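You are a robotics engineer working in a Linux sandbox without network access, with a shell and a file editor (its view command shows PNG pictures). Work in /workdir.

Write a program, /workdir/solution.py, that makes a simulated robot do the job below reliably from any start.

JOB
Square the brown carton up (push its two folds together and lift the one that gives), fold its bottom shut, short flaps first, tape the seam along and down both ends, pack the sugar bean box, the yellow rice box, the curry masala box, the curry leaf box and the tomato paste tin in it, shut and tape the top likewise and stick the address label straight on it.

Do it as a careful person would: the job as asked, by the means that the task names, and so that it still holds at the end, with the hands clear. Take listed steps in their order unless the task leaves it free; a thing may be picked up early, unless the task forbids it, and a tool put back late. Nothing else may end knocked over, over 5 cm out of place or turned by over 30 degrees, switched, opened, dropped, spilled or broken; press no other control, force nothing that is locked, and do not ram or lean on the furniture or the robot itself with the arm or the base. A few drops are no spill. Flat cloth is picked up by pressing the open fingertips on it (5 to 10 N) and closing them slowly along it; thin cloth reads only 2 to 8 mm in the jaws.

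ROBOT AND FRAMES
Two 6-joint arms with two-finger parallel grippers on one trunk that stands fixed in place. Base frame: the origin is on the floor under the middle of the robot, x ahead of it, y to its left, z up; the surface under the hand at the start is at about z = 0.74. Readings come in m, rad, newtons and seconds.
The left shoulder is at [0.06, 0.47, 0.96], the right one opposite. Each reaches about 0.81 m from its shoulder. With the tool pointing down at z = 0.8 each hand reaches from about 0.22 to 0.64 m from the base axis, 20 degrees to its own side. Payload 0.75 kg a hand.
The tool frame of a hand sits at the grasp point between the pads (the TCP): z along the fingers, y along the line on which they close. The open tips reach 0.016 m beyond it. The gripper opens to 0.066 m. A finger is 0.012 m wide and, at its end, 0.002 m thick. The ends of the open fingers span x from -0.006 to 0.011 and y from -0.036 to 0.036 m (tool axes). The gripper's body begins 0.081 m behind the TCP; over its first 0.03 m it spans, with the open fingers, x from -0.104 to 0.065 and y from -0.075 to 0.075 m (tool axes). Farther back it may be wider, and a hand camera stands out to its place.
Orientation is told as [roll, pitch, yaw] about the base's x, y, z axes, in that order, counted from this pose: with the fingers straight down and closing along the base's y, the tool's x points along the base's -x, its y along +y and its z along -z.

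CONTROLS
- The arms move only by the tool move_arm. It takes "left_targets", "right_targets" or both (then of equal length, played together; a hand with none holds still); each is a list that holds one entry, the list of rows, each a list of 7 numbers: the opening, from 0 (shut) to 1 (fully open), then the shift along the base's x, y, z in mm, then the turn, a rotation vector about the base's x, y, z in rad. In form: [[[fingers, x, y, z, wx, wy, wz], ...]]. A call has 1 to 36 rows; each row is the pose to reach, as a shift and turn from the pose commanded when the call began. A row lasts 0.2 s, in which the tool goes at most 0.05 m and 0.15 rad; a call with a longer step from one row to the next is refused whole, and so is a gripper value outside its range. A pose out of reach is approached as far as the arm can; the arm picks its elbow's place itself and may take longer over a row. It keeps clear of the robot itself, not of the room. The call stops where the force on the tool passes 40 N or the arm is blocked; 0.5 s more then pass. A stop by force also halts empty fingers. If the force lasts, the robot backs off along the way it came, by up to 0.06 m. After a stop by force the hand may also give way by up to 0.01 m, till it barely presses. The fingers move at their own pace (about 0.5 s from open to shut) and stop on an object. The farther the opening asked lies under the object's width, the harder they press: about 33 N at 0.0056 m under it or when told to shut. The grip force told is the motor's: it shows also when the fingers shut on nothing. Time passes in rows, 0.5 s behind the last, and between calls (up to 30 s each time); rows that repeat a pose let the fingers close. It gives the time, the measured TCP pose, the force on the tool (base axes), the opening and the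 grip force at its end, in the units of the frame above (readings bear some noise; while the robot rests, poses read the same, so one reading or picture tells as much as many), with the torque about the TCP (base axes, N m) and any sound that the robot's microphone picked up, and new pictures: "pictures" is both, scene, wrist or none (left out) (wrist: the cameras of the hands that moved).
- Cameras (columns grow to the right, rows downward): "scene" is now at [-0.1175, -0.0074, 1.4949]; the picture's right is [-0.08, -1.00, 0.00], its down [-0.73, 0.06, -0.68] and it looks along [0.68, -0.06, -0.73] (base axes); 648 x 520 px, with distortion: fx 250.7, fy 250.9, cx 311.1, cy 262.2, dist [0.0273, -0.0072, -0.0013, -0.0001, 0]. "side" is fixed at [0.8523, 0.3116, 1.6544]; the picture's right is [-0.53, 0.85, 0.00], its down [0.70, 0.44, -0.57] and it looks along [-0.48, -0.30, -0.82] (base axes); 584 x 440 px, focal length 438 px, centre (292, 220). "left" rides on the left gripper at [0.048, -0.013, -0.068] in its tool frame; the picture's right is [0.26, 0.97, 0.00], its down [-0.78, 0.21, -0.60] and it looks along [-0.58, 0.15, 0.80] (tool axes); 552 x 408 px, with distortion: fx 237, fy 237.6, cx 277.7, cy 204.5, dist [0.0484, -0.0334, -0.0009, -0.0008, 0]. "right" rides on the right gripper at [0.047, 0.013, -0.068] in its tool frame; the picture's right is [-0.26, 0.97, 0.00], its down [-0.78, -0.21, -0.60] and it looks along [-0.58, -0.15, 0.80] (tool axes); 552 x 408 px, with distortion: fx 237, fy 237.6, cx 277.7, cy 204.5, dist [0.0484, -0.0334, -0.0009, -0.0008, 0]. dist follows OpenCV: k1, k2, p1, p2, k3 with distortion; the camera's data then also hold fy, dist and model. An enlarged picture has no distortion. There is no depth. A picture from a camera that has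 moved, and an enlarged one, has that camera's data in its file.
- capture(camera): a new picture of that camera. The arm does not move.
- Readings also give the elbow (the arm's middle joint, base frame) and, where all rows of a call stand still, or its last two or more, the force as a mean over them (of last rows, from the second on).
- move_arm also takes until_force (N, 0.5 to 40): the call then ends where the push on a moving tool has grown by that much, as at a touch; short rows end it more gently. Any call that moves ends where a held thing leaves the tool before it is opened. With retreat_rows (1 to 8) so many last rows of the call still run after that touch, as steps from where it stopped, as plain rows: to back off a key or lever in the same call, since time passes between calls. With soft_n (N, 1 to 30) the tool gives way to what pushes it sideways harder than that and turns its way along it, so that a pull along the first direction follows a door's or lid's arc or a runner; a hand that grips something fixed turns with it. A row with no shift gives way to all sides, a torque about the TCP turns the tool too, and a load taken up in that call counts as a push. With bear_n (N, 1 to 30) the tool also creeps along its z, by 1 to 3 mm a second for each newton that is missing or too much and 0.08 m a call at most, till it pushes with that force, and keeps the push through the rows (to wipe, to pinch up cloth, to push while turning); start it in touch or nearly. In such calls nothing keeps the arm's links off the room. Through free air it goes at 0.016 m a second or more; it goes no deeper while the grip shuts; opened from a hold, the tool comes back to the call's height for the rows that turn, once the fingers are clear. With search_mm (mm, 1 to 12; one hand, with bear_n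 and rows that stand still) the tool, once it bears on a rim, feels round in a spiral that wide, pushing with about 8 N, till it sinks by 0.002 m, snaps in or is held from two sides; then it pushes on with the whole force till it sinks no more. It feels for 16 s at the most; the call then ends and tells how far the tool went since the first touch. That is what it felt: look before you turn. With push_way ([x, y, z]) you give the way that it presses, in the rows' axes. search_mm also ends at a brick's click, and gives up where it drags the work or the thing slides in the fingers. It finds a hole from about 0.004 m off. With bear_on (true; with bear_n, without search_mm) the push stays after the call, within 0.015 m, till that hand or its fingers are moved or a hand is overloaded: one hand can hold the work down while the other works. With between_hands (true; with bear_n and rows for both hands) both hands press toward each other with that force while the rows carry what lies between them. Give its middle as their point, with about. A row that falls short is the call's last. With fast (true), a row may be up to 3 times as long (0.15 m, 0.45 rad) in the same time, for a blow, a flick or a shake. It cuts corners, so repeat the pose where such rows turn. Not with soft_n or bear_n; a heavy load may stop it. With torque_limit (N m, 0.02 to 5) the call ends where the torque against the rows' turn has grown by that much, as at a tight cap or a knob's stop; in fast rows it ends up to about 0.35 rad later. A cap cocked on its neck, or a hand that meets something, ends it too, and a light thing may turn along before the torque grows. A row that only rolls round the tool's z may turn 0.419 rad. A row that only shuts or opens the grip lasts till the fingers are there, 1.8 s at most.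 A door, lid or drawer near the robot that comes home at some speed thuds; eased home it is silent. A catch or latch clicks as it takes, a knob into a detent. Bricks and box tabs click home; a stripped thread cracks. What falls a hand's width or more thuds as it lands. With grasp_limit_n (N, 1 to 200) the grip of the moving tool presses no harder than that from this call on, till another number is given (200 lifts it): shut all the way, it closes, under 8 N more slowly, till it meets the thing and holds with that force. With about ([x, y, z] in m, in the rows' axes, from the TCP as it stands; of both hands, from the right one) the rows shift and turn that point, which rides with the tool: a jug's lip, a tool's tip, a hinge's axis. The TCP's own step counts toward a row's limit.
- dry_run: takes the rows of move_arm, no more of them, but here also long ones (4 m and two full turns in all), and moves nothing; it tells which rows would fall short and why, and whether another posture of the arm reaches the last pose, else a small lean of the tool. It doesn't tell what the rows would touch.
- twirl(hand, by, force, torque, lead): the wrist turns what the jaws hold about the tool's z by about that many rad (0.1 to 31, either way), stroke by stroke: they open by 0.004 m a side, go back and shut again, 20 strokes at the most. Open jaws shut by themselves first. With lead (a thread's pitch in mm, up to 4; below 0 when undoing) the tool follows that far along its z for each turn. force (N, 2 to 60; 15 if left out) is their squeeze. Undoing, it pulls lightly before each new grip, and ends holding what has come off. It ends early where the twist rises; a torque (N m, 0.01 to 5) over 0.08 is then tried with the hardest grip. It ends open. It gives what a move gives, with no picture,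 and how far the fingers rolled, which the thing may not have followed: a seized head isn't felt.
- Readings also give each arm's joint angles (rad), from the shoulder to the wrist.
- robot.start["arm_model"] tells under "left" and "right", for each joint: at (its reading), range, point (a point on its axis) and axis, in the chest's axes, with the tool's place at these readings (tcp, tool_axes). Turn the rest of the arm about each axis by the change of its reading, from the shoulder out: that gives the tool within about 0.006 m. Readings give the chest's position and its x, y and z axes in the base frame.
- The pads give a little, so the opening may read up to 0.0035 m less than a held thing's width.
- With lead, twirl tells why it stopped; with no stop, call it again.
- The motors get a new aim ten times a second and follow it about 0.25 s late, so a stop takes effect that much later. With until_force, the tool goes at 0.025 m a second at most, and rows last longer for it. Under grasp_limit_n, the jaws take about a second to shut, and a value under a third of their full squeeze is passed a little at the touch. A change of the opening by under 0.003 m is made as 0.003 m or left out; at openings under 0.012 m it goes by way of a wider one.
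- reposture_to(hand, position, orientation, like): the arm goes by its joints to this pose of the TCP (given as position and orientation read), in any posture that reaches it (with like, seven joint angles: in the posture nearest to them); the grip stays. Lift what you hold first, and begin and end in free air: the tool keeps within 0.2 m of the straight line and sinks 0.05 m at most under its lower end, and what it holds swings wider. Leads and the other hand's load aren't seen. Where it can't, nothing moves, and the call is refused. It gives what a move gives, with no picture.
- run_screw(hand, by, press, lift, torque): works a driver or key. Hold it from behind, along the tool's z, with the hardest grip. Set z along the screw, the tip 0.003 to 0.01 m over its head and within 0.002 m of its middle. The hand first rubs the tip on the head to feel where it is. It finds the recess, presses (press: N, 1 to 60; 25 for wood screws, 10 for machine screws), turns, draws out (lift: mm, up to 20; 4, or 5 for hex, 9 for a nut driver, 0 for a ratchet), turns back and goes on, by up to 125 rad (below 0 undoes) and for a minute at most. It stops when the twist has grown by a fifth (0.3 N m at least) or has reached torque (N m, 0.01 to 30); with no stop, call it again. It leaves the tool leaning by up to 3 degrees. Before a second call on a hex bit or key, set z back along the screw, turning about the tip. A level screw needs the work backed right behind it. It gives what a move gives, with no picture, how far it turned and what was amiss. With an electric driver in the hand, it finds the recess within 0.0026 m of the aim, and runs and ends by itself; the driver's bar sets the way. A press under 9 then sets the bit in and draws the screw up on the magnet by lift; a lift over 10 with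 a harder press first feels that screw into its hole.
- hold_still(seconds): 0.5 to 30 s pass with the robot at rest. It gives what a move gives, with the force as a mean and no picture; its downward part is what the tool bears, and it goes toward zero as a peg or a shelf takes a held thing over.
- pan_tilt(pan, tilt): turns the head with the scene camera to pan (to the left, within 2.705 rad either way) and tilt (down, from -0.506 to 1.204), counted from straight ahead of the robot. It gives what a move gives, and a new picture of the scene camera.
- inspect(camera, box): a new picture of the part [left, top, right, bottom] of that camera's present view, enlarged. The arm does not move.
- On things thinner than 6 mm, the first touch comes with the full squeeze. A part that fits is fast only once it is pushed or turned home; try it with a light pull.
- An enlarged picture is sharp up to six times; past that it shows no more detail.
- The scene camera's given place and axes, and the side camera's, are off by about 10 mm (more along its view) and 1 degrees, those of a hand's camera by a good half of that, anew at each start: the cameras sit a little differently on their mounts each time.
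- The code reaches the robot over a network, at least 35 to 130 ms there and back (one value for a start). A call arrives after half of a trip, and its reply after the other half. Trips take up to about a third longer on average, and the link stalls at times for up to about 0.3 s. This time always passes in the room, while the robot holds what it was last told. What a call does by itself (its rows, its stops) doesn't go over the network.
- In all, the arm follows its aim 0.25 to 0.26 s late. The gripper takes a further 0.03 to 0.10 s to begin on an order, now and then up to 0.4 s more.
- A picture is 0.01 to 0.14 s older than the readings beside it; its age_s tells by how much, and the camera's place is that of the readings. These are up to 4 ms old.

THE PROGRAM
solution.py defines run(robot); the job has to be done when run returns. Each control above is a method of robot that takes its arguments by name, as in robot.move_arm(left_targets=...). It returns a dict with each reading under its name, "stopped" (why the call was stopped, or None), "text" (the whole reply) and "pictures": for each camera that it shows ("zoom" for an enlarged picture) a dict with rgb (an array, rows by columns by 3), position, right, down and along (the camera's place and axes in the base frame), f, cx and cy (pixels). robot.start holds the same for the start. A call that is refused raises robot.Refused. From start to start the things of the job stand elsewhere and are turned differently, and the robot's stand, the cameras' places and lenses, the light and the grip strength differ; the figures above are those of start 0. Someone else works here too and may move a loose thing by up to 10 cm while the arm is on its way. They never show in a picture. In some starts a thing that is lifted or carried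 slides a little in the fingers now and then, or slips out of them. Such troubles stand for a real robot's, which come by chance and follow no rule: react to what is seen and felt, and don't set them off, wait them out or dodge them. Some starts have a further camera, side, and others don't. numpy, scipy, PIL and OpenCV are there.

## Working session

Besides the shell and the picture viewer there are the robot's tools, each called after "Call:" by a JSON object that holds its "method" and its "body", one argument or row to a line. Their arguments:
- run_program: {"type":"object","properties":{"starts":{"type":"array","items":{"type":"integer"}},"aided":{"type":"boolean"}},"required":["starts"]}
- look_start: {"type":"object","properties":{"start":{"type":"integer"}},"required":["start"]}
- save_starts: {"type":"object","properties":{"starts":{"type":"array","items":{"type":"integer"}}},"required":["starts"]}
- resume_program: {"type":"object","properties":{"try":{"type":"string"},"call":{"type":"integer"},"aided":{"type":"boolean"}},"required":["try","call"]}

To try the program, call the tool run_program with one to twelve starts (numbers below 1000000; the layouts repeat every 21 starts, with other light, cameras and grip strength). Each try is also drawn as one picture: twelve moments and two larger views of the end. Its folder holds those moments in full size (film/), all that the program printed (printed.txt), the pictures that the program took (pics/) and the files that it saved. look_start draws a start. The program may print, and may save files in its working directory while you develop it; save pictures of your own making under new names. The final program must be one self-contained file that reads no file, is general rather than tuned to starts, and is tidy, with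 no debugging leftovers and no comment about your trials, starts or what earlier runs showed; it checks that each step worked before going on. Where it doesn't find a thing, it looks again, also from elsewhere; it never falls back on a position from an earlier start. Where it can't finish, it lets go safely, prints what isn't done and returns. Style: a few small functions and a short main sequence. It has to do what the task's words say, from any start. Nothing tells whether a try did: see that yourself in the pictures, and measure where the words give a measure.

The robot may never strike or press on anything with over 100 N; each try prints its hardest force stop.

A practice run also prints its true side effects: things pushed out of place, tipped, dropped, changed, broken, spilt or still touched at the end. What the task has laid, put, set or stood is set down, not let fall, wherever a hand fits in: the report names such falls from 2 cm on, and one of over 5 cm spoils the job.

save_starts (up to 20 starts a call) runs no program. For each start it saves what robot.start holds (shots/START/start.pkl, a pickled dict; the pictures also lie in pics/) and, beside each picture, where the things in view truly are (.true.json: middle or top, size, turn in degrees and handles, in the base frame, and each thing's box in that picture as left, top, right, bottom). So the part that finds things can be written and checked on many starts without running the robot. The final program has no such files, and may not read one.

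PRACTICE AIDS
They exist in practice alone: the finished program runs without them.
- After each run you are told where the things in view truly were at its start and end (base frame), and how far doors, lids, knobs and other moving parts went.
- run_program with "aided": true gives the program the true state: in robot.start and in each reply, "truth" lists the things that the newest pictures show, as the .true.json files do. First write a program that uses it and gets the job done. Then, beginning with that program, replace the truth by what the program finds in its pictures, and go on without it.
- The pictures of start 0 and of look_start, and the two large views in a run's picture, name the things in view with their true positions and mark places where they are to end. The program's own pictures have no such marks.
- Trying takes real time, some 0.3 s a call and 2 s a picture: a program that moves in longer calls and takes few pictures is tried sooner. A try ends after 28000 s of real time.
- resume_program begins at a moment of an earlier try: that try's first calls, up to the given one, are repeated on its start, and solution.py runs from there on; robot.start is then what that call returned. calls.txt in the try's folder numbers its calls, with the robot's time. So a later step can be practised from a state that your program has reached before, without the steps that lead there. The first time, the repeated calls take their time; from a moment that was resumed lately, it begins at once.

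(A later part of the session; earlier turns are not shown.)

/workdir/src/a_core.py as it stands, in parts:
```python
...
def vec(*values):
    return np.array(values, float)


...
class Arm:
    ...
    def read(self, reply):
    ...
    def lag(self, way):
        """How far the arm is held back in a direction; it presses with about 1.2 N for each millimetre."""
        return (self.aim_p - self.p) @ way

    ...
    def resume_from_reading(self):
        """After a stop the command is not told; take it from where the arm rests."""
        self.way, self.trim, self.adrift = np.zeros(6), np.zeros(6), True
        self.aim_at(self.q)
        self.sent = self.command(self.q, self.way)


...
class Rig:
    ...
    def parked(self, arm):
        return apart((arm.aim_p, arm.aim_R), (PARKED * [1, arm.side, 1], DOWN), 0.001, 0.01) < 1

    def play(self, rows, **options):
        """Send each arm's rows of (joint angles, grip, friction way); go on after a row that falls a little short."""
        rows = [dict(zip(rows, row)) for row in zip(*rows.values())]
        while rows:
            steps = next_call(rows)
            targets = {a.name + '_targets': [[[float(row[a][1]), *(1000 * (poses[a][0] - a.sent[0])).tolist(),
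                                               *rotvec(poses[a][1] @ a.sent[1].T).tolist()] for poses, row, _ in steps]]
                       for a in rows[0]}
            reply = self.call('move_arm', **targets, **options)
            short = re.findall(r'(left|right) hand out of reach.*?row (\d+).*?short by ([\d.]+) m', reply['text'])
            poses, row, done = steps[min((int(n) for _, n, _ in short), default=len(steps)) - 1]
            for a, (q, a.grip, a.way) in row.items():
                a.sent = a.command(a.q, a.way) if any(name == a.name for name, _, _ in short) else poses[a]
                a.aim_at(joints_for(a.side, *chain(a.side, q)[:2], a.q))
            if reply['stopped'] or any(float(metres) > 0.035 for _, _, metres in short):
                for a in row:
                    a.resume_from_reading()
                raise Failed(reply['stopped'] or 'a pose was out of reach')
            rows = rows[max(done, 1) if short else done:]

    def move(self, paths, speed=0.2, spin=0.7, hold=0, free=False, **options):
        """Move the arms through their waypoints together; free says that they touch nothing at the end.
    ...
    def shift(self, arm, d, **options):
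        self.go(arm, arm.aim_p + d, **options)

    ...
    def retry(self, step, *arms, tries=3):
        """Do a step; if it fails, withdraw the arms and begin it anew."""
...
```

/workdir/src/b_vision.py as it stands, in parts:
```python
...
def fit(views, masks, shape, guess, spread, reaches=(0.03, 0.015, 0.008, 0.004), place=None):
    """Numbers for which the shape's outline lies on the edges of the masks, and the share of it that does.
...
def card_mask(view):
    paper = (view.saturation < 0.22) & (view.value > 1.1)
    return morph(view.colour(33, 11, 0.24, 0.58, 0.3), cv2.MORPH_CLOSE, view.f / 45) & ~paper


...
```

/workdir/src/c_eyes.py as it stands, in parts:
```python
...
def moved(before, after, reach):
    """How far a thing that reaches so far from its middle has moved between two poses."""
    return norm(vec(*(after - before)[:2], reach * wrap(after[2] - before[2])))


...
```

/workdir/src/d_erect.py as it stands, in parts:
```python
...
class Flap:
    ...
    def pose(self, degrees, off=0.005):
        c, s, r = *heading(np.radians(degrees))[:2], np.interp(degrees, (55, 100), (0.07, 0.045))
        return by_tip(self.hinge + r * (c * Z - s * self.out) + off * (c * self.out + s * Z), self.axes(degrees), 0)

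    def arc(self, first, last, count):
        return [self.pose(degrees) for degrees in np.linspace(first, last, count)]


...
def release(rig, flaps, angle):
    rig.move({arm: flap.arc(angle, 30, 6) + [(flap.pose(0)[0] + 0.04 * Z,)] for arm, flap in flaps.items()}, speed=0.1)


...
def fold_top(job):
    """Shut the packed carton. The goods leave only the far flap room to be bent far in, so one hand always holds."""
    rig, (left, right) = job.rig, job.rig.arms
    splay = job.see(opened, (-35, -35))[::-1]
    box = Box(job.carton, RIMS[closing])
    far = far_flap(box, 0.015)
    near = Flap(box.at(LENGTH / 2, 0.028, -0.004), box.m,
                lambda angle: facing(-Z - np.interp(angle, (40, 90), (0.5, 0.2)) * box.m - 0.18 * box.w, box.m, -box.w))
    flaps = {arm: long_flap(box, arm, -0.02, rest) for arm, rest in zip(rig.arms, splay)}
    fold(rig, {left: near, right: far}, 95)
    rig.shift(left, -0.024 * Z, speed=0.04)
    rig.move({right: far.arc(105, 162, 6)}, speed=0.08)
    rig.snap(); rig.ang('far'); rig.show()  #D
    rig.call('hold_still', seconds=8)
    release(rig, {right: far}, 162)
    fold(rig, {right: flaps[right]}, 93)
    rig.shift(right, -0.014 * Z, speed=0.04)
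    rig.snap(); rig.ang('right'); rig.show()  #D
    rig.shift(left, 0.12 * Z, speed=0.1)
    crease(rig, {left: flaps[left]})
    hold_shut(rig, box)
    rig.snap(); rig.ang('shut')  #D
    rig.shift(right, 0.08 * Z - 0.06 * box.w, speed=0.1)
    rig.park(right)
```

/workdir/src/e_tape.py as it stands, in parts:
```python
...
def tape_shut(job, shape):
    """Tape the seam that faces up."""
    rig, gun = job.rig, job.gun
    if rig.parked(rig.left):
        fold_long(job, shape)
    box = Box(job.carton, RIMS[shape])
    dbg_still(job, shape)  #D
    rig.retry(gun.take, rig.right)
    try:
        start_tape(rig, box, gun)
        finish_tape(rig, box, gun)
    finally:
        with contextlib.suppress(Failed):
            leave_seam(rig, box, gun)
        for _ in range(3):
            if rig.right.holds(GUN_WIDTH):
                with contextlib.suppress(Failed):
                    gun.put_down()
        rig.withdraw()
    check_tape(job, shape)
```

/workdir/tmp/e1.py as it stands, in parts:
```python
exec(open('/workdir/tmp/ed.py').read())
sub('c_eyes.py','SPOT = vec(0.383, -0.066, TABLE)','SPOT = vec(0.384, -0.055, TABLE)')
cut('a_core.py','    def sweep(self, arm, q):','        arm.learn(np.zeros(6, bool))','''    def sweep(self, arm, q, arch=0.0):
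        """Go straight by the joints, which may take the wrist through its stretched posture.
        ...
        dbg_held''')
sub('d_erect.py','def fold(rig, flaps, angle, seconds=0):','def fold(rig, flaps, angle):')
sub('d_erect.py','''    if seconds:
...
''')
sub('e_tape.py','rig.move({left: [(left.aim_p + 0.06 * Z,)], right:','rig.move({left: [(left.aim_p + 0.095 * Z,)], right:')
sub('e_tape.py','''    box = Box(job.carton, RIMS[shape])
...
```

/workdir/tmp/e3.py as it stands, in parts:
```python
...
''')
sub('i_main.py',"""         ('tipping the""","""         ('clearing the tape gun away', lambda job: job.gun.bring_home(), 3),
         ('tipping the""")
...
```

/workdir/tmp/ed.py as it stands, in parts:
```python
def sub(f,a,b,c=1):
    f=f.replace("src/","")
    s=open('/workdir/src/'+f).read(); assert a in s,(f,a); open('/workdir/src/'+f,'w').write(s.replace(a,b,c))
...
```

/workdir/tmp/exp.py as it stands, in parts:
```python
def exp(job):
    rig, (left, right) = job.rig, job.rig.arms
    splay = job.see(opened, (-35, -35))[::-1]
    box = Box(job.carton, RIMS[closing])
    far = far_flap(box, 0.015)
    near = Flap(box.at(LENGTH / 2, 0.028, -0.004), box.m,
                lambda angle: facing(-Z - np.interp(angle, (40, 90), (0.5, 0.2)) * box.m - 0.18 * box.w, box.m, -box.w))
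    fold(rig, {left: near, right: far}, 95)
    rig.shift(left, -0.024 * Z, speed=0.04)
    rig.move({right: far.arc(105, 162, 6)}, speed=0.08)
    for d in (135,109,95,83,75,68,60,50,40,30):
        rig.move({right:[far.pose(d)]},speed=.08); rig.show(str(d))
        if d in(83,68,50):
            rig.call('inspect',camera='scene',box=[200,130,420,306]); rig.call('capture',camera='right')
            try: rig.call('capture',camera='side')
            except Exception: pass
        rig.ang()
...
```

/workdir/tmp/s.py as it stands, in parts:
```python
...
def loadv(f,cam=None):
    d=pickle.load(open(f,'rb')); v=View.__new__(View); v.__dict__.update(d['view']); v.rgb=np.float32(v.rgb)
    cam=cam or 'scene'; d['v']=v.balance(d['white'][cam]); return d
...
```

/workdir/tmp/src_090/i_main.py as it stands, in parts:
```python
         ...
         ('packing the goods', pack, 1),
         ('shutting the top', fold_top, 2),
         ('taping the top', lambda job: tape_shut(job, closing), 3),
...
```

View /workdir/tmp/m.png

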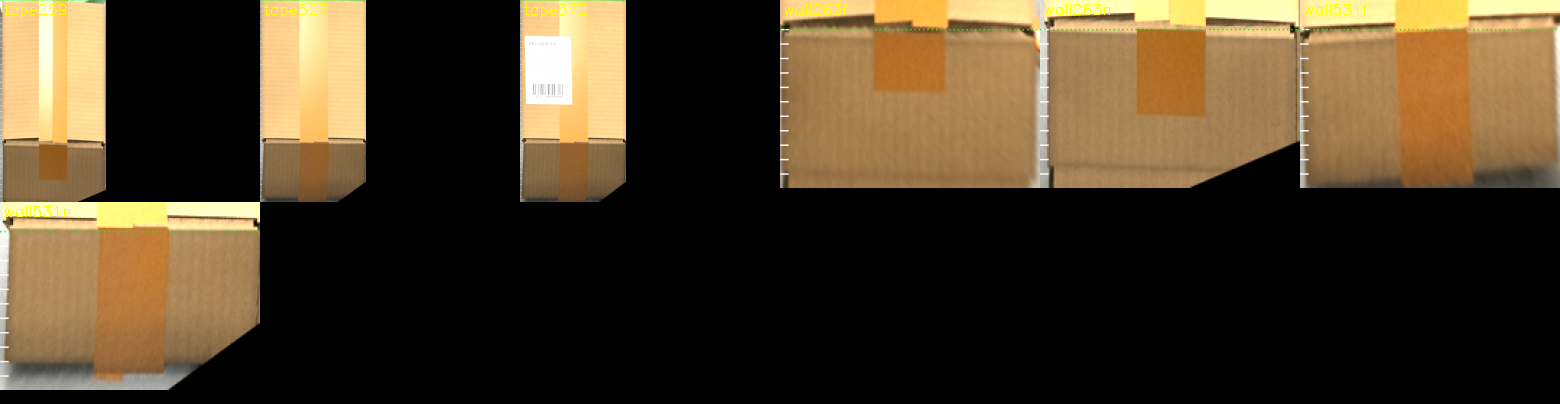

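```bash
cd /workdir && rm -rf tmp/src_092 && cp -r src tmp/src_092 && cat tmp/ed.py && python3 - <<'EOF'
exec(open('tmp/ed.py').read())
sub('a_core','''                for a in row:
                    a.resume_from_reading()
                raise''','''                for a in self.arms if reply['stopped'] else row:
                    a.adrift = True
                    if a in row or not self.parked(a):
                        a.resume_from_reading()
                raise''')
sub('e_tape','''    rig.retry(gun.take, rig.right)
    try:
''','''    rig.retry(gun.take, rig.right)
    try:
        if rig.left.lag(-Z) < 0.008:
            rig.shift(rig.left, -0.016 * Z, speed=0.05)
''')
sub('d_erect','''    release(rig, {right: far}, 162)
''','''    rig.move({right: far.arc(162, 110, 4) + [(far.pose(110)[0] + 0.09 * Z - 0.035 * box.m,)]}, speed=0.1)
''')
sub('d_erect','np.interp(angle, (40, 90), (0.5, 0.2))','np.interp(angle, (40, 90), (0.5, 0.27))')
sub('i_main',"('shutting the top', fold_top, 2)","('shutting the top', fold_top, 3)")
EOF
diff -r tmp/src_092 src; cat src/f_turn.py src/h_label.py
```

```text
def sub(f,a,b,c=1):
    f=f.replace("src/","")
    s=open('/workdir/src/'+f).read(); assert a in s,(f,a); open('/workdir/src/'+f,'w').write(s.replace(a,b,c))
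def cut(f,a,b,new):
    f=f.replace("src/","")
    s=open('/workdir/src/'+f).read(); i=s.index(a); j=s.index(b,i) if b else len(s); open('/workdir/src/'+f,'w').write(s[:i]+new+s[j:])


# ---------------------------------------------------------------- turning over

END_POSE = vec(0.405, -0.035, np.radians(170))
PACKING_POSE = vec(0.39, -0.034, WORKING_YAW)


def carry_by_walls(rig, pose, goal, tip=0):
    """Hold the upturned carton between the fingertips by its long walls, bring it to a pose and tip it by so many degrees."""
    box, press, slope = Box(pose, 0), 0.0, {}

    def holding(arm, share, clear, gap=0.0):
        t, (x, y, yaw) = np.radians(tip * share), box.pose + (goal - box.pose) * share
        Q = about_z(yaw - box.pose[2]) @ turn(t * box.w)
        middle = vec(x, y, TABLE + clear + 0.136 * np.cos(t) + 0.1235 * np.sin(t))
        touch = middle + Q @ (0.03 * box.m * tip / 90 + 0.015 * Z - arm.side * (WIDTH / 2 + CARD + gap - press) * box.w)
        return by_tip(touch, Q @ facing(arm.side * box.w - slope[arm] * Z, box.m))

    def carry(*steps, **options):
        """Move both hands; gives how hard they then squeeze."""
        rig.move({arm: [holding(arm, *step) for step in steps] for arm in rig.arms}, **options)
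        log('squeeze', round(press, 4), [round(float(arm.lag(arm.side * box.w)), 4) for arm in rig.arms], rig.left.force, rig.right.force)  #D
        return np.mean([arm.lag(arm.side * box.w) for arm in rig.arms])

    steps = [(share, 0.012) for share in np.linspace(0, 1, 10)] + [(1, 0)]
    for arm in rig.arms:
        for slope[arm] in (0, 0.35, 0.7):
            way = [holding(arm, *step) for step in [(0, 0.03, 0.03), (0, 0)] + steps]
            if arm.posture(way)[1] > 0.03:
                break
        rig.reach(arm, way, 1.0, height=1.02)
    carry((0, 0, 0.012), speed=0.05, free=True)
    rig.settle(*rig.arms)
    while (squeeze := carry((0, 0), speed=0.03)) < 0.008:
        press += min(0.0095 - squeeze, 0.006)
        if press > 0.025:
            raise Failed('the carton is not between the hands')
    for part in (steps[:4], steps[4:7], steps[7:]):
        press += np.clip(0.009 - carry(*part, speed=0.1, spin=0.5), -0.002, 0.003)
        rig.snap(); rig.ang()  #D
    carry((1, 0, press + 0.025), (1, 0.1, press + 0.04), speed=0.08)
    rig.park()


def see_at_work(job, shape, *angles):
    """Find the standing carton and give its flaps' angles; while it is empty, bring it back if it has left the working place."""
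    found = job.see(shape, *angles)
    if shape is upturned and moved(job.carton[:3], WORKING_POSE, 0.12) > 0.03:
        carry_by_walls(job.rig, job.carton, WORKING_POSE)
        return job.see(shape, found, near=WORKING_POSE)
    return found


def tip_on_end(job):
    """Roll the upturned carton onto its far end."""
    job.see(upturned, (90, 90))
    carry_by_walls(job.rig, job.carton, END_POSE, 90)
    job.see(on_end, near=END_POSE)


def set_upright(job):
    """Pinch the long top flaps of the carton that stands on end, roll it onto its bottom and bend those flaps outwards."""
    rig = job.rig
    job.see(on_end)
    box = Box(job.carton, 0)

    def holding(arm, degrees, clear, splay):
        t, (x, y, yaw) = np.radians(degrees), box.pose + (PACKING_POSE - box.pose) * degrees / 90
        Q, out = about_z(yaw - box.pose[2]) @ rot(box.w, degrees), rot(Z, arm.side * splay)
        middle = vec(x, y, TABLE + clear + 0.1235 * np.cos(t) + 0.055 * np.sin(t))
        hinge = 0.0512 * box.m - arm.side * (WIDTH + CARD) / 2 * box.w + 0.028 * Z
        return middle + Q @ (hinge + out @ (0.063 * box.m)), Q @ out @ facing(-box.m - 0.22 * Z, box.w)

    def carry(steps, speed=0.08):
        rig.move({arm: [holding(arm, *step) for step in steps] for arm in rig.arms}, speed=speed, spin=0.5)
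        rig.snap(); rig.ang(); rig.show()  #D

    rolling = [(degrees, 0.01, min(8 + degrees / 3, 28)) for degrees in range(0, 91, 15)] + [(90, 0, 28)]
    splaying = [(90, 0, splay) for splay in np.linspace(37, 65, 4)]
    for arm in rig.arms:
        p, R = holding(arm, 0, 0, 0)
        rig.reach(arm, [(p - 0.05 * R[:, 2], R), (p, R)] + [holding(arm, *step) for step in rolling + splaying], 0.6)
    rig.pinch({arm: [holding(arm, 0, 0, 0)] for arm in rig.arms}, CARD)
    with contextlib.suppress(Failed):
        carry(rolling, speed=0.1)
        carry(splaying)
        rig.call('hold_still', seconds=8)
        carry([(90, 0, 50), (90, 0, 35)])
    rig.move({arm: [(None, None, 0.5)] * 3 + [(arm.aim_p - 0.06 * arm.aim_R[:, 2],)] for arm in rig.arms}, speed=0.08)
    rig.park()
    job.see(opened, (-35, -35), (0, 0), near=PACKING_POSE)


# ---------------------------------------------------------------- the label

THIRD = 0.038
LID = 0.0025
LABEL_ACROSS = 0.041


class Label(Held):
    """The address label, pinched by its free end. Its axes start there: along it, to its left, and up."""

    def __init__(self, arm, skew, flip, slope):
        self.arm, self.slope = arm, slope
        self.axes = tool(heading(np.radians(skew)), flip * Z).T
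        self.origin = vec(0.005, 0, TIP) - self.axes @ vec(0.015 - 0.00005 * abs(skew), -0.0003 * skew, 0)
        self.pitch = rot(np.cross(Z, heading(np.radians(skew))), 13)

    def taking(self, pose):
        """The way of the hand to the label on its feeder, and the pose to which it lifts it."""
        axes = about_z(pose[2])
        p, R = self.tool_pose(vec(*pose[:2], TABLE + FEEDER_TOP + 0.006) - 1.5 * THIRD * axes[:, 0], axes @ self.pitch)
        back = 0.03 * unit(R[:, 2] * [1, 1, 0])
        return [(p - back + 0.14 * Z, R), (p - back, R), (p, R), (p + 0.14 * Z, R)]

    def laying(self, box, hang, up=0.0):
        """The tool pose while the label's other end rests on the carton and its loose part slopes by so many degrees."""
        axes = rot(box.w, self.slope) @ np.column_stack([-box.m, box.w, Z])
        fold = box.at(-1.5 * THIRD, LABEL_ACROSS, LID + 0.001 + up) + 2 * THIRD * rot(box.w, hang) @ box.m
        return self.tool_pose(fold - THIRD * axes[:, 0], axes)

    def measure(self, view):
        """See how the label hangs in the fingers; gives how much of its outline was found."""
        arm = self.arm

        def held(x):
            return self.origin + self.axes @ vec(x[0], x[1], 0), self.axes @ about_z(x[2])

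        def shape(x):
            origin, axes = held(x)
            at, axes, parts = arm.p + arm.R @ origin, arm.R @ axes, []
            for bend in x[3:]:
                axes = axes @ about_y(bend)
                parts.append(at + block((0, THIRD), (-0.038, 0.038), (0,)) @ axes.T)
                at = at + THIRD * axes[:, 0]
            return parts

        x, support = fit([view], [LABEL.mask(view, arm.p)], shape, vec(0, 0, 0, 0, 0.22, 0.06),
                         vec(0.005, 0.008, 0.15, 0.05, 0.1, 0.05), (0.025, 0.012, 0.006, 0.004))
        draw(view, 'lab', shape(x)); log('label', (x[:2] * 1000).round(1), np.degrees(x[2:]).round(1), round(support, 2))  #D
        self.origin, self.axes = held(x)
        return support


def plan_label(arm, pose, box):
    """The pinch that has the most room, both at the feeder and on the carton."""
    solids = np.array([STAND, block((0, 1), (-1, 1), (0.6, TABLE)), *on_table(FEEDER[:1], pose), solid((0.247, 0.177, 0.105), box.pose)])

    def merit(skew, flip, slope):
        label = Label(arm, skew, flip, slope)
        ways = label.taking(pose), [label.laying(box, hang) for hang in (45, 0)]
        room = [clearance(p + hand_points(opening) @ R.T, solids) for way, opening in zip(ways, (0.026, 0)) for p, R in way]
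        margin = min(arm.posture(way)[1] for way in ways)
        DBG[skew, flip, slope] = (np.round(room, 3), round(margin, 2))  #D
        return min(*room[:4], 0.008) + min(*room[4:], 0.008) + 0.2 * min(margin, 0.12) - 0.00003 * (abs(skew) + slope)

    best = max(itertools.product(range(30, -91, -15), (1, -1), (30, 38, 46)), key=lambda choice: merit(*choice))
    log(best, DBG[best])  #D
    return Label(arm, *best)


def pressing(box, along, across, up):
    closing_line = heading(max(box.pose[2], WORKING_YAW))
    return by_tip(box.at(along, LABEL_ACROSS + across, LID + up), facing(0.27 * box.w - Z, closing_line, -box.w))


def pat(rig, box, along):
    """Press one half of the label down with both fingertips of the right hand, and stay on it."""
    way = [pressing(box, along, across, up) for across in (0.025, -0.025, 0) for up in (0.014, -0.005, -0.005, 0.014)]
    rig.move({rig.right: way[:-1]}, speed=0.04)
    rig.show('pat', rig.right); rig.snap(); rig.thing('label')  #D


def fetch_label(job, box):
    """Take the label off its feeder and hold it over its place, with the right hand looking on."""
    rig, (left, right) = job.rig, job.rig.arms
    job.bench.seek_label()
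    label = plan_label(left, job.bench.label, box)
    way = label.taking(job.bench.label)
    rig.reach(left, way, 0.4, height=0.95)
    rig.go(left, *way[1], speed=0.1, free=True)
    rig.go(left, *way[2], speed=0.04, free=True)
    rig.settle(left)
    rig.go(left, grip=0, hold=4)
    rig.show('shut', left)  #D
    rig.go(left, *way[3], speed=0.06)
    rig.sweep(left, left.posture([label.laying(box, 45, 0.08), label.laying(box, 0)])[0])
    rig.go(left, *label.laying(box, 45, 0.03), speed=0.08, free=True)
    rig.settle(left)
    rig.reach(right, [pressing(box, -0.03, -0.05, 0.14), pressing(box, -0.024, 0.025, 0)], 0.62, height=1.0)
    if label.measure(job.eyes.hand(right)) < 0.5:
        raise Failed('the label is not in the fingers')
    rig.thing('label')  #D
    return label


def stick_label(job):
    """Lay the label beside the seam and along it, and pat it down."""
    rig, (left, right) = job.rig, job.rig.arms
    job.see(closing, (90, 90))
    box = Box(job.carton, RIMS[closing])
    label = rig.retry(lambda: fetch_label(job, box))
    rig.go(left, *label.laying(box, 45, 0.012), speed=0.04, free=True)
    rig.settle(left)
    rig.move({left: [label.laying(box, hang) for hang in (45, 35, 25, 15, 7, 0)]}, speed=0.03)
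    rig.show('laid', left); rig.snap(); rig.thing('label')  #D
    rig.go(right, *pressing(box, -0.024, 0.025, 0.025), speed=0.1, free=True)
    pat(rig, box, -0.024)
    rig.go(left, grip=0.2, hold=2)
    back = -0.04 * unit(left.aim_R[:, 2] * [1, 1, 0])
    rig.shift(left, back, speed=0.02)
    rig.shift(left, 0.1 * Z + back / 2, speed=0.08)
    rig.park(left)
    rig.shift(right, 0.025 * Z, speed=0.04)
    pat(rig, box, 0.024)
    rig.shift(right, 0.1 * Z, speed=0.08)
    rig.park(right)
    job.see(closing, (90, 90))
    box = Box(job.carton, RIMS[closing])
    place = box.at(0, LABEL_ACROSS, LID)
    pose = next(LABEL.candidates(job.eyes.scene(place, 0.2), place, 0.05, place[2] - TABLE), None)
    dbg_label(job, box, pose)  #D
    if pose is None or abs(wrap(pose[2] - box.pose[2], np.pi)) > np.radians(10):
        raise Failed('the label does not lie straight on the carton')Traceback (most recent call last):
  File "<stdin>", line 2, in <module>
  File "<string>", line 3, in sub
FileNotFoundError: [Errno 2] No such file or directory: '/workdir/src/a_core'
```

```bash
cd /workdir && cat src/g_pack.py; grep -B12 -A8 'no room' runs/092_start88/log.txt | cut -c1-170
```

```text
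# ---------------------------------------------------------------- packing

HAND = np.concatenate([lattice((-0.035, 0.035), (-0.075, 0.075), (-0.105, -0.07)),
                       lattice((-0.104, -0.04), (-0.022, 0.022), (-0.13, -0.081)),
                       lattice((0.035, 0.065), (-0.025, 0.025), (-0.1, -0.06)),
                       lattice((-0.035, 0.035), (-0.035, 0.035), (-0.22, -0.11), step=0.03)])
FEEDER = [block((-0.036, 0.085), (-0.06, 0.06), (0, 0.075)), block((-0.057, 0), (-0.038, 0.038), (0.073, 0.077))]
GUN = [block((-0.066, 0.07), (-0.012, 0.012), (0, 0.044)), block((0.06, 0.245), (-0.048, -0.005), (0, 0.055))] + [
    block((-0.055, 0.055), (-0.023, 0.023), (0, 0.054)) @ rot(Z, a) + vec(0.124, 0.027, 0) for a in (0, 45, 90, 135)]
GUN_ROOM = block((-0.17, 0.25), (-0.07, 0.08), (0, 0.1))
WORKING_PLACE = np.array([solid((0.35, 0.265, 0.1), vec(0.359, -0.033, WORKING_YAW)), solid((0.31, 0.29, 0.1), vec(0.345, -0.025, 0))])
FLOOR = 0.0075
SLOTS = {SUGAR: (0.058, -0.005, 0, 0), RICE: (-0.012, -0.008, 0, 0.011), MASALA: (0.06, -0.003, 0.042, 0),
         LEAF: (-0.01, 0.026, 0.042, 0.014), TIN: (-0.012, -0.046, 0.042, 0.016)}


def hand_points(opening):
    """Points that fill the hand, in its tool axes."""
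    fingers = [block((-0.001 - 0.4 * d, 0.005, 0.011 + 0.2 * d), (opening / 2, opening / 2 + 0.003 + 0.4 * d), (TIP - d,))
               for d in np.arange(0, 0.08, 0.007)]
    return np.concatenate([HAND] + [finger * [1, side, 1] for finger in fingers for side in (1, -1)])


def filling(thing, pose):
    """Points that fill a thing on the table."""
    length, width, height = thing.size
    if thing.round:
        return drum(*pose[:2], width / 2, TABLE + np.linspace(0, height, 4))
    return on_table([lattice((-length / 2, length / 2), (-width / 2, width / 2), (0, height))], pose)[0]


def clearance(points, solids):
    """Least distance of points from blocks; below zero inside one."""
    edges = solids[:, [4, 2, 1]] - solids[:, :1]
    size = np.linalg.norm(edges, axis=2)
    out = np.abs((points - solids.mean(1)[:, None]) @ (edges / size[..., None]).transpose(0, 2, 1)) - size[:, None] / 2
    return (np.linalg.norm(np.maximum(out, 0), axis=2) + np.minimum(out.max(2), 0)).min()


def free_way(arm, options, solids, opening, first):
    """(room, poses) of a way down to one of the options: (cost, position, axes, held points in the tool's axes)."""
    hand = hand_points(opening)
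    slopes = [0 * X] + [s * heading(a) for s in (0.15, 0.4) for a in np.arange(8) * np.pi / 4]

    def room_at(p, R, points):
        return clearance(p + points @ R.T, solids) if arm.margin(joints_for(arm.side, p, R)) > 0.07 else -1

    ranked = sorted(((min(room_at(p, R, hand), 0.01), cost, p, R, held) for cost, p, R, held in options), key=lambda o: o[1] - o[0])
    best = (-0.02, -1, None)
    for room, cost, p, R, held in ranked[:20]:
        start, points = p - first * R[:, 2], np.r_[hand, held]
        inward = np.cross(arm.outward(p), Z)
        for lean, slope in itertools.product((0, 12, 24), slopes):
            way, least = [], room
            for t in np.linspace(0, 1, 13)[1:]:
                if least - cost > best[0] + 0.0005:
                    way.append((start + t * (0.975 - start[2]) * (Z + slope), rot(inward, lean * t) @ R))
                    least = min(least, room_at(*way[-1], points))
            if least - cost > best[0] + 0.0005:
                best = (least - cost, least, [way[-1], (start, R), (p, R)])
    return best[1:]


def carried_along(hand, before, after):
    """The pose of a hand that keeps its place on a thing whose pose on the table changes."""
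    spin = about_z(after[2] - before[2])
    return vec(*after[:2], 0) + spin @ (hand[0] - vec(*before[:2], 0)), spin @ hand[1]


def leaning(yaw, tilt, roll):
    """Tool axes closing across a heading, leant by tilt towards the heading and rolled about it."""
    a = heading(yaw)
    return rot(a, roll) @ tool(-Z - np.tan(np.radians(tilt)) * a, np.cross(a, Z))


def plan_grasp(rig, thing, pose, solids):
    """(room, way down, arm) for the better hand. A rolled hand goes down till its lower finger touches the table."""
    options, points = [], filling(thing, pose)
    for yaw, tilt, roll, off in itertools.product(pose[2] + np.radians(range(0, 360, 30 if thing.round else 180)), (10, 2, 18, 26, 40),
                                                  range(-24, 25, 6), (0,) if thing.round else (0, 0.012, -0.012)):
        level = max(0.45 * thing.size[2] - 0.0004 * abs(roll), 0.033 * np.sin(np.radians(abs(roll))) + 0.006 * np.sin(np.radians(tilt)) - 0.001)
        p, R = by_tip(vec(*pose[:2], TABLE + level) + off * heading(yaw), leaning(yaw, tilt, roll))
        cost = 0.0001 * abs(tilt - 10) + 0.006 * (tilt > 30) + 0.00001 * roll ** 2 + 0.2 * abs(off)
        options.append((cost, p, R, (points - p) @ R))
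    plans = [(*free_way(arm, options, solids, JAWS, 0.55 * thing.size[2] + 0.016), arm) for arm in rig.arms]
    return max(plans, key=lambda plan: plan[0] - 0.01 * norm(plan[2].shoulder[:2] - pose[:2]))


def plan_drop(arm, thing, held, slot, box, solids):
    """(room, way down) to set a held thing crosswise on a point in the carton."""
    options = []
    for way, tilt, roll, off in itertools.product((1, -1), (-4, 3, 10, 17), range(-20, 21, 4), (0, 0.005, -0.005, 0.01, -0.01)):
        R = leaning(box.pose[2] + way * np.pi / 2, tilt, roll)
        points = held @ R.T
        p = slot + off * box.w - vec(*points.mean(0)[:2], points[:, 2].min())
        slant = np.ptp(points[:, 2]) - thing.size[2]
        if slant < 0.028:
            options.append((0.3 * slant + 0.3 * abs(off), p, R, held))
    return free_way(arm, options, solids, min(thing.size[1] + 0.01, JAWS), 0)


class Bench:
    """What lies on the table besides the carton, and the moves that carry the goods."""

    def __init__(self, rig, eyes, gun):
        self.rig, self.eyes, self.gun = rig, eyes, gun
        self.goods, self.label, self.doubted = {}, vec(0.58, 0.28, 0), None

    def look(self):
        self.gun.seek()
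        self.seek_label()
        for thing in GOODS:
            self.seek(thing)

    def seek_label(self):
        self.label = self.eyes.seek(LABEL.name, find_label, 0.25, [vec(*self.label[:2], TABLE + FEEDER_TOP)], PLACES)

    def seek(self, thing):
        last = [vec(*self.goods[thing][:2], TABLE)] if thing in self.goods else []
        self.goods[thing] = self.eyes.seek(thing.name, thing.find, 0.25, last, PLACES, also=[self.eyes.from_ahead])
        return self.goods[thing]

    def solids(self, parts, without):
        return np.array([*parts, STAND, *on_table(FEEDER, self.label), *on_table(GUN, self.gun.pose),
                         *(solid(thing.size, pose) for thing, pose in self.goods.items() if thing is not without)])

    def pick(self, thing, parts):
        """Take a thing off the table; gives the arm, the way it took, and the thing's points in the tool's axes.

        If the hand's camera misses it, the head looks again, and is believed if it finds it unmoved."""
        rig, pose = self.rig, self.seek(thing)
        room, way, arm = plan_grasp(rig, thing, pose, self.solids(parts, thing))
        log(thing.name, pose, arm.name, round(room, 4))  #D
        if room < 0.001:
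            raise Failed(f'there is no room to grip the {thing.name}')
        rig.go(arm, grip=1.0, grasp_limit_n=200)
        rig.sweep(arm, joints_for(arm.side, *way[0]), 0.04)
        rig.go(arm, *way[1], speed=0.1, free=True)
        view = self.eyes.hand(arm)
        seen = thing.track(view, pose)
        rig.keep(view, 'hand', pose=pose, name=thing.name); log('  seen', seen, round(thing.dbg, 2)); rig.thing(thing.name)  #D
        if seen is None or moved(pose, seen, 0.06) > 0.012:
            doubted, self.doubted, seen = self.doubted, pose, pose
            if doubted is None or norm((doubted - pose)[:2]) > 0.004:
                rig.go(arm, *way[0])
                raise Failed(f'the {thing.name} was not where it had been seen')
        self.goods[thing], way = seen, [carried_along(step, pose, seen) for step in way]
        rig.go(arm, *way[1], speed=0.05)
        rig.settle(arm)
        rig.go(arm, *way[2], speed=0.05)
        rig.show('down', arm)  #D
        if arm.lag(-Z) < 0.009:
            rig.go(arm, grip=0, hold=5, grasp_limit_n=12)
        held = (filling(thing, seen) - arm.p) @ arm.R
        if not arm.holds(thing.size[1]):
            rig.move({arm: [(None, None, 1.0)] * 3 + way[1::-1]}, grasp_limit_n=200)
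            raise Failed(f'the {thing.name} was not gripped')
        rig.move({arm: way[1::-1]}, speed=0.1)
        dbg_held(rig, arm, thing, held)  #D
        return arm, way, held

    def lay(self, arm, thing, way, slide=0 * X):
        """Set the held thing down by a way, after sliding it along just above its place."""
        rig, (p, R) = self.rig, way[-1]
        rig.sweep(arm, joints_for(arm.side, *way[0]), 0.06)
        dbg_held(rig, arm, thing)  #D
        if not arm.holds(thing.size[1]):
            raise Failed(f'the {thing.name} slipped')
        rig.go(arm, p + 0.007 * Z, R, speed=0.08, free=True)
        rig.settle(arm)
        rig.move({arm: [(p + slide + 0.005 * Z,), (p + slide - 0.001 * Z,)]}, speed=0.03)
        rig.show('set', arm); dbg_held(rig, arm, thing)  #D
        if not arm.holds(thing.size[1]) or arm.lag(-Z) > 0.02:
            raise Failed(f'the {thing.name} did not get to its place')
        rig.go(arm, grip=min((thing.size[1] + 0.009) / JAWS, 1), hold=3, grasp_limit_n=200)
        rig.move({arm: [(p + slide + 0.03 * Z,), way[0]]}, speed=0.08)
        rig.park(arm)

    def lay_aside(self, arm, thing, grasp, parts, needed=()):
        """Set the held thing down where it and the hand have room, out of the blocks of room that are needed."""
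        pose, solids = self.goods[thing], self.solids(parts, thing)
        needed = np.array([*needed, *solids, *on_table([GUN_ROOM], self.gun.pose)])
        alike = [at for other, at in self.goods.items() if other is not thing and other.colour == thing.colour]
        hand, best = hand_points(JAWS), (-1, pose, grasp)
        for x, y, spin in itertools.product(np.arange(0.32, 0.59, 0.02), np.arange(0.2, 0.53, 0.02), (0, 45, -45, 90)):
            goal = vec(x, -arm.side * y, pose[2] + np.radians(spin))
            end, own = carried_along(grasp, pose, goal), filling(thing, goal)
            cost = 0.02 * moved(pose, goal, 0.05) + 0.02 * any(norm((at - goal)[:2]) < 0.16 for at in alike)
            room = min(clearance(own, needed), 0.57 - np.abs(own[:, 1]).max(), 0.03)
            if room - cost > best[0] and all(arm.margin(joints_for(arm.side, end[0] + up * Z, end[1])) > 0.15 for up in (0, 0.2)):
                room = min(room, 2 * clearance(end[0] + hand @ end[1].T, solids))
                best = max(best, (room - cost, goal, end), key=lambda b: b[0])
        _, goal, (p, R) = best
        log('aside', goal, round(best[0], 3))  #D
        self.lay(arm, thing, [(p + 0.2 * Z, R), (p, R)])
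        self.goods[thing] = goal

    def set_aside(self, thing, parts, needed):
        arm, way, _ = self.pick(thing, parts)
        self.lay_aside(arm, thing, way[-1], [*parts, *opened(np.r_[PACKING_POSE, -0.6, -0.6])], needed)


def put_in(job, thing):
    bench, (along, across, up, slide) = job.bench, SLOTS[thing]
    job.see(opened, (-35, -35))
    box, parts = Box(job.carton, FLOOR), opened(job.carton)
    arm, way_back, held = bench.pick(thing, parts)
    room, way = plan_drop(arm, thing, held, box.at(along, across, up), box, np.array(parts))
    log('drop', round(room, 4))  #D
    try:
        if room < 0.004:
            raise Failed(f'there is no room to put the {thing.name} in')
        bench.lay(arm, thing, way, slide * box.m)
    except Failed:
        if arm.holds(thing.size[1]):
            job.rig.shift(arm, max(way_back[0][0][2] - arm.p[2], 0) * Z, speed=0.08)
            bench.lay_aside(arm, thing, way_back[-1], parts)
        raise
    del bench.goods[thing]


def pack(job):
    for thing in GOODS:
        job.rig.retry(lambda: put_in(job, thing), tries=5)
    dbg_packed(job)  #D
[457] slack left 0.037
see opened [ 0.3792 -0.03  ] [159.  -33.6 -35.3] 1.77 
[461]  ftf=-34 ktf=-35 ltf=0 rtf=0 ([0.351, -0.112, 0.792], 158.0, 90)
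curry masala box [0.5889 0.0747 1.2133] left 0.0081
  seen [0.5881 0.0761 1.2177] 0.49
[472] curry masala box [[0.588, 0.07, 0.755], 70.0, 0]
[472] slack left 0.024
[477] down l p[0.588 0.092 0.767] dp[ 0  0 -1] dR[0.  0.1 0.2] f[-10   6   3] w0.0652 q[ 0.5  1.1  0.8  0.5  0.9 -1.7]
[478] slack left 0.026
drop -0.0017
aside [0.5    0.2    2.7885] 0.027
[485] set l p[0.487 0.2   0.769] dp[2 0 2] dR[-0.3 -0.6  0.1] f[-4  3  5] w0.0535 q[ 0.7  0.7  1.7 -0.9  0.6  1. ]
[488] TROUBLE there is no room to put the curry masala box in put_in:2011
[488]  l p[0.335 0.419 1.049] dp[ 5 -1 -1] dR[ 0.3 -0.2 -0.3] f[ 5 -2  2] w0.0594 q[ 0.2 -0.3  1.9 -0.   1.5  0.2]
[488]  r p[ 0.33  -0.42   1.051] dp[0 0 1] dR[ 0.1 -0.1 -0. ] f[0 0 0] w0.0334 q[ 0.2 -0.3  1.9  0.   1.5  0.2]
[489]  ftf=-34 ktf=-32 ltf=0 rtf=0 ([0.351, -0.112, 0.792], 158.0, 90)
see opened [ 0.3791 -0.0293] [159.  -34.1 -31.5] 1.66 
[490]  ftf=-34 ktf=-32 ltf=0 rtf=0 ([0.351, -0.112, 0.792], 158.0, 90)
curry masala box [0.5036 0.1996 2.8205] left 0.01
  seen [0.5029 0.1973 2.8502] 0.92
[495] curry masala box [[0.503, 0.197, 0.755], 161.0, 0]
```

```bash
cd /workdir && python3 - <<'EOF'
exec(open('tmp/ed.py').read())
sub('a_core.py','''                for a in row:
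                    a.resume_from_reading()
                raise''','''                for a in self.arms if reply['stopped'] else row:
                    a.adrift = True
                    if a in row or not self.parked(a):
                        a.resume_from_reading()
                raise''')
sub('e_tape.py','''    rig.retry(gun.take, rig.right)
    try:
''','''    rig.retry(gun.take, rig.right)
    try:
        if rig.left.lag(-Z) < 0.008:
            rig.shift(rig.left, -0.016 * Z, speed=0.05)
''')
sub('d_erect.py','''    release(rig, {right: far}, 162)
''','''    rig.move({right: far.arc(162, 110, 4) + [(far.pose(110)[0] + 0.09 * Z - 0.035 * box.m,)]}, speed=0.1)
''')
sub('d_erect.py','np.interp(angle, (40, 90), (0.5, 0.2))','np.interp(angle, (40, 90), (0.5, 0.27))')
sub('i_main.py',"('shutting the top', fold_top, 2)","('shutting the top', fold_top, 3)")
EOF
diff -r tmp/src_092 src | head -40; ./b.sh 092_start93/ck419 10 1 && echo built
```

```text
diff -r tmp/src_092/a_core.py src/a_core.py
340,341c340,343
<                 for a in row:
<                     a.resume_from_reading()
---
>                 for a in self.arms if reply['stopped'] else row:
>                     a.adrift = True
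>                     if a in row or not self.parked(a):
>                         a.resume_from_reading()
diff -r tmp/src_092/d_erect.py src/d_erect.py
352c352
<                 lambda angle: facing(-Z - np.interp(angle, (40, 90), (0.5, 0.2)) * box.m - 0.18 * box.w, box.m, -box.w))
---
>                 lambda angle: facing(-Z - np.interp(angle, (40, 90), (0.5, 0.27)) * box.m - 0.18 * box.w, box.m, -box.w))
359c359
<     release(rig, {right: far}, 162)
---
>     rig.move({right: far.arc(162, 110, 4) + [(far.pose(110)[0] + 0.09 * Z - 0.035 * box.m,)]}, speed=0.1)
diff -r tmp/src_092/e_tape.py src/e_tape.py
285a286,287
>         if rig.left.lag(-Z) < 0.008:
>             rig.shift(rig.left, -0.016 * Z, speed=0.05)
diff -r tmp/src_092/i_main.py src/i_main.py
22c22
<          ('shutting the top', fold_top, 2),
---
>          ('shutting the top', fold_top, 3),
built
```

Call:
{"method": "resume_program", "body": {
  "try": "092_start93",
  "call": 419,
  "aided": true
}}

```text
start 93: the program ran to its end; ended at 786 s after 40 calls; force stops 0; side effects: pk carton back top is still touched; pk carton front top is still touched; picture: runs/094_start93/film.png
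truly, at the start (base frame, m): brown carton middle [0.499, 0.017, 0.742], turned -96.0 degrees; sugar bean box middle [0.403, 0.212, 0.761], turned 164.0 degrees; brown carton inside top [0.455, 0.022, 0.828], turned -96.0 degrees; yellow rice box middle [0.307, 0.378, 0.761], turned 59.0 degrees; curry masala box middle [0.444, 0.353, 0.755], turned -50.0 degrees; curry leaf box middle [0.578, 0.324, 0.754], turned 99.0 degrees; tomato paste tin middle [0.314, -0.283, 0.759], turned -123.0 degrees; address label middle [0.688, 0.211, 0.815], turned -108.0 degrees; brown carton back bottom flap middle [0.387, -0.141, 0.752], turned to 0.0 degrees (shut 90.0, open 0.0); brown carton front bottom flap middle [0.406, 0.028, 0.742], turned to 0.0 degrees (shut 90.0, open 0.0); brown carton back wall middle [0.481, -0.151, 0.752], turned to 178.0 degrees (shut 90.0, open 0.0); brown carton left bottom flap middle [0.414, 0.062, 0.749], turned to 0.0 degrees (shut 90.0, open 0.0); brown carton left wall middle [0.503, 0.052, 0.749], turned to 2.0 degrees (shut 90.0, open 0.0); brown carton back top flap middle [0.574, -0.162, 0.752], turned to 0.0 degrees (shut 90.0, open 0.0); red tape gun middle [0.425, -0.352, 0.769], turned 12.0 degrees; brown carton front top flap middle [0.593, 0.007, 0.742], turned to 0.0 degrees (shut 90.0, open 0.0)
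truly, at the end (base frame, m): brown carton middle [0.356, -0.106, 0.792], turned 159.0 degrees; yellow rice box middle [0.385, -0.026, 0.764], turned 69.0 degrees; curry masala box middle [0.313, 0.002, 0.804], turned -110.0 degrees; curry leaf box middle [0.387, 0.005, 0.799], turned -110.0 degrees; tomato paste tin middle [0.36, -0.067, 0.804], turned -54.0 degrees; address label middle [0.688, 0.211, 0.815], turned -108.0 degrees; brown carton right top flap middle [0.312, 0.005, 0.839], turned to 90.0 degrees (shut 90.0, open 0.0); brown carton right wall middle [0.271, 0.02, 0.792], turned to 88.7 degrees (shut 90.0, open 0.0); brown carton back top flap middle [0.399, 0.018, 0.843], turned to 90.3 degrees (shut 90.0, open 0.0); brown carton front top flap middle [0.371, -0.065, 0.844], turned to 89.3 degrees (shut 90.0, open 0.0); brown carton right bottom flap middle [0.312, 0.005, 0.745], turned to 89.7 degrees (shut 90.0, open 0.0); brown carton back wall middle [0.414, 0.058, 0.792], turned to 91.3 degrees (shut 90.0, open 0.0); brown carton back bottom flap middle [0.399, 0.018, 0.742], turned to 90.0 degrees (shut 90.0, open 0.0); brown carton front bottom flap middle [0.371, -0.065, 0.742], turned to 90.0 degrees (shut 90.0, open 0.0); brown carton left top flap middle [0.459, -0.053, 0.838], turned to 91.9 degrees (shut 90.0, open 0.0); brown carton left bottom flap middle [0.458, -0.053, 0.745], turned to 89.7 degrees (shut 90.0, open 0.0)
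truly, parts that move: brown carton back bottom flap turns from 90 (shut) to 0 (open) degrees: 0 at the start, 0 to 90.2 on the way, 90 at the end; brown carton front bottom flap turns from 90 (shut) to 0 (open) degrees: 0 at the start, 0 to 90.2 on the way, 90 at the end; brown carton back wall turns from 90 (shut) to 0 (open) degrees: 178 at the start, 91.3 to 178 on the way, 91.3 at the end; brown carton left bottom flap turns from 90 (shut) to 0 (open) degrees: 0 at the start, 0 to 89.9 on the way, 89.7 at the end; brown carton left wall turns from 90 (shut) to 0 (open) degrees: 2 at the start, 2 to 88.7 on the way, 88.7 at the end; brown carton back top flap turns from 90 (shut) to 0 (open) degrees: 0 at the start, -33.7 to 90.3 on the way, 90.3 at the end; brown carton front top flap turns from 90 (shut) to 0 (open) degrees: 0 at the start, -35.4 to 90.4 on the way, 89.3 at the end; brown carton left top flap turns from 90 (shut) to 0 (open) degrees: 1.1 at the start, 1.1 to 152.3 on the way, 91.9 at the end
```

```bash
cd /workdir && grep -h '^still \[' runs/092_*/log.txt | tr '\n' ' '; echo; grep -h -A2 'crease' runs/092_*/log.txt | grep -v '^--' | grep -E 'crease' | grep -oE '[fk][bt]f=[0-9-]+' | grep -vE '=(0|1|2|-0)$' | sort | uniq -c | tr '\n' ' '; echo; grep -h -A1 -E '^see upturned.* (5|4|3|6)[0-9]\.[0-9]\] ' runs/092_*/log.txt | grep -oE 'fbf=[0-9]+|kbf=[0-9]+' | tr '\n' ' '; cat names.py
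```

```text
still [-5.4  1.9 -0.5] 0.47 still [ 0.3  1.  -0.3] 0.69 still [-1.3  0.9 -0. ] 0.41 still [-1.6 -2.3 -0.4] 0.76 still [ 0.4 -1.5 -0.3] 0.53 still [-1.  -0.3 -0.2] 0.79 still [-3.5  1.9 -0.6] 0.37 still [-1.9  0.3 -0.6] 0.8 still [-0.4 -1.3 -0.1] 0.5 still [2.4 3.4 0.3] 0.76 still [-2.3  0.3 -0.2] 0.48 still [-0.4  0.5  0.1] 0.82 still [ 0.  -0.7  0.2] 0.52 still [-1.5 -3.6  0.1] 0.52 still [-0.2  1.  -0. ] 0.83 still [-1.3 -0.3  0.1] 0.49 still [-6.3  1.6 -0.2] 0.53 still [-0.8  0.4  0.3] 0.81 still [ 1.  -0.9  0. ] 0.61 still [-0.3 -1.7 -0.6] 0.82 still [-1.4  3.3 -1.5] 0.64 still [-4.5  1.5 -0.4] 0.76 still [-0.8  0.3 -0.3] 0.47 still [-0.4 -1.1 -0.6] 0.75 
      2 fbf=85       1 fbf=86       5 fbf=87       5 fbf=88      11 fbf=90      11 ftf=90       1 kbf=85       3 kbf=86       3 kbf=87       1 kbf=88       2 kbf=89      14 kbf=90       4 ktf=85       3 ktf=86       1 ktf=87       1 ktf=88       1 ktf=89       1 ktf=90 
fbf=90 kbf=90 fbf=53 kbf=53 fbf=53 kbf=53 fbf=90 kbf=90 fbf=53 kbf=53 fbf=52 kbf=53 fbf=53 kbf=53 fbf=53 kbf=52 fbf=53 kbf=53 fbf=51 kbf=53 fbf=53 kbf=53 fbf=52 kbf=52 import symtable,builtins,sys,re,ast
src=open('solution.py').read(); top=symtable.symtable(src,'s','exec')
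defined={s.get_name() for s in top.get_symbols() if s.is_assigned() or s.is_imported() or s.is_namespace()}
used=set()
def walk(t):
    for s in t.get_symbols():
        if s.is_referenced() and (s.is_global() or t is top):
            used.add(s.get_name())
            if s.get_name() not in defined and not hasattr(builtins,s.get_name()): print('undefined',s.get_name(),t.get_name(),t.get_lineno())
    for c in t.get_children(): walk(c)
walk(top)
print('unused',sorted(defined-used))
meths=[f.name for c in ast.walk(ast.parse(src)) if isinstance(c,ast.ClassDef) for f in c.body if isinstance(f,ast.FunctionDef)]
print('unused methods',[m for m in meths if not m.startswith('__') and not re.search(r'\.'+m+r'\b',src)])
print('longest',max(map(len,src.split('\n'))))
```

```bash
cd /workdir && cat > tmp/g7.py <<'EOF'
exec(open('/workdir/tmp/s.py').read())
errs=[]
for f in sorted(glob.glob('runs/092_*/v*_still.pkl')):
    d=loadv(f); v=d['v']; shape=globals()[d['shape']]; m=card_mask(v); row=[]
    for sh in ((0,0,0),(.02,0,0),(-.02,0,0),(0,.02,0),(0,-.02,0),(.01,.015,.1)):
        g=d['x']+np.r_[sh,0,0]
        x,s=fit([v],[m],shape,g,vec(.02,.02,.1,.01,.01))
        row.append((round(moved(d['x'][:3],x[:3],.12)*1000),round(float(s),2)))
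    print(f[9:],d['shape'][:2],row)
EOF
python3 tmp/g7.py
```

```text
start100/v237_still.pkl up [(6, 0.47), (6, 0.47), (6, 0.46), (6, 0.49), (6, 0.47), (6, 0.45)]
start100/v516_still.pkl cl [(1, 0.69), (1, 0.7), (1, 0.69), (1, 0.69), (1, 0.69), (1, 0.68)]
start101/v188_still.pkl up [(2, 0.41), (2, 0.43), (2, 0.42), (2, 0.42), (1, 0.4), (1, 0.4)]
start101/v475_still.pkl cl [(3, 0.76), (3, 0.77), (3, 0.74), (3, 0.73), (3, 0.77), (3, 0.78)]
start88/v276_still.pkl up [(2, 0.53), (2, 0.55), (2, 0.53), (2, 0.53), (2, 0.53), (2, 0.54)]
start88/v609_still.pkl cl [(1, 0.79), (1, 0.79), (1, 0.79), (1, 0.8), (1, 0.79), (1, 0.79)]
start89/v182_still.pkl up [(4, 0.37), (4, 0.37), (4, 0.39), (4, 0.37), (4, 0.39), (4, 0.39)]
start89/v448_still.pkl cl [(2, 0.8), (2, 0.8), (2, 0.8), (2, 0.8), (2, 0.83), (2, 0.79)]
start90/v174_still.pkl up [(1, 0.5), (1, 0.52), (1, 0.53), (1, 0.51), (1, 0.52), (1, 0.51)]
start90/v459_still.pkl cl [(4, 0.76), (4, 0.76), (4, 0.76), (4, 0.77), (4, 0.76), (4, 0.76)]
start91/v187_still.pkl up [(2, 0.48), (2, 0.5), (3, 0.45), (2, 0.47), (2, 0.46), (2, 0.5)]
start91/v478_still.pkl cl [(1, 0.82), (1, 0.82), (1, 0.8), (1, 0.81), (1, 0.8), (1, 0.82)]
start92/v186_still.pkl up [(1, 0.52), (1, 0.52), (1, 0.51), (1, 0.48), (1, 0.51), (1, 0.52)]
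start92/v280_still.pkl up [(4, 0.52), (4, 0.51), (4, 0.53), (4, 0.53), (4, 0.52), (4, 0.54)]
start92/v563_still.pkl cl [(1, 0.83), (1, 0.8), (1, 0.85), (1, 0.82), (1, 0.81), (1, 0.83)]
start93/v208_still.pkl up [(1, 0.49), (1, 0.5), (1, 0.49), (1, 0.49), (1, 0.48), (1, 0.49)]
start94/v239_still.pkl up [(6, 0.53), (6, 0.51), (7, 0.47), (7, 0.47), (7, 0.51), (6, 0.51)]
start94/v502_still.pkl cl [(1, 0.81), (1, 0.8), (1, 0.8), (1, 0.8), (1, 0.8), (1, 0.81)]
start95/v176_still.pkl up [(1, 0.61), (1, 0.6), (1, 0.61), (1, 0.61), (1, 0.62), (1, 0.61)]
start95/v428_still.pkl cl [(2, 0.82), (2, 0.77), (2, 0.84), (2, 0.79), (2, 0.82), (2, 0.84)]
start96/v182_still.pkl up [(5, 0.64), (5, 0.64), (4, 0.65), (5, 0.64), (3, 0.6), (4, 0.63)]
start96/v470_still.pkl cl [(5, 0.76), (5, 0.77), (5, 0.76), (5, 0.77), (5, 0.77), (5, 0.77)]
start97/v228_still.pkl up [(1, 0.47), (1, 0.47), (1, 0.51), (2, 0.49), (1, 0.51), (1, 0.5)]
start97/v500_still.pkl cl [(2, 0.75), (2, 0.74), (2, 0.75), (2, 0.76), (2, 0.75), (2, 0.75)]
```

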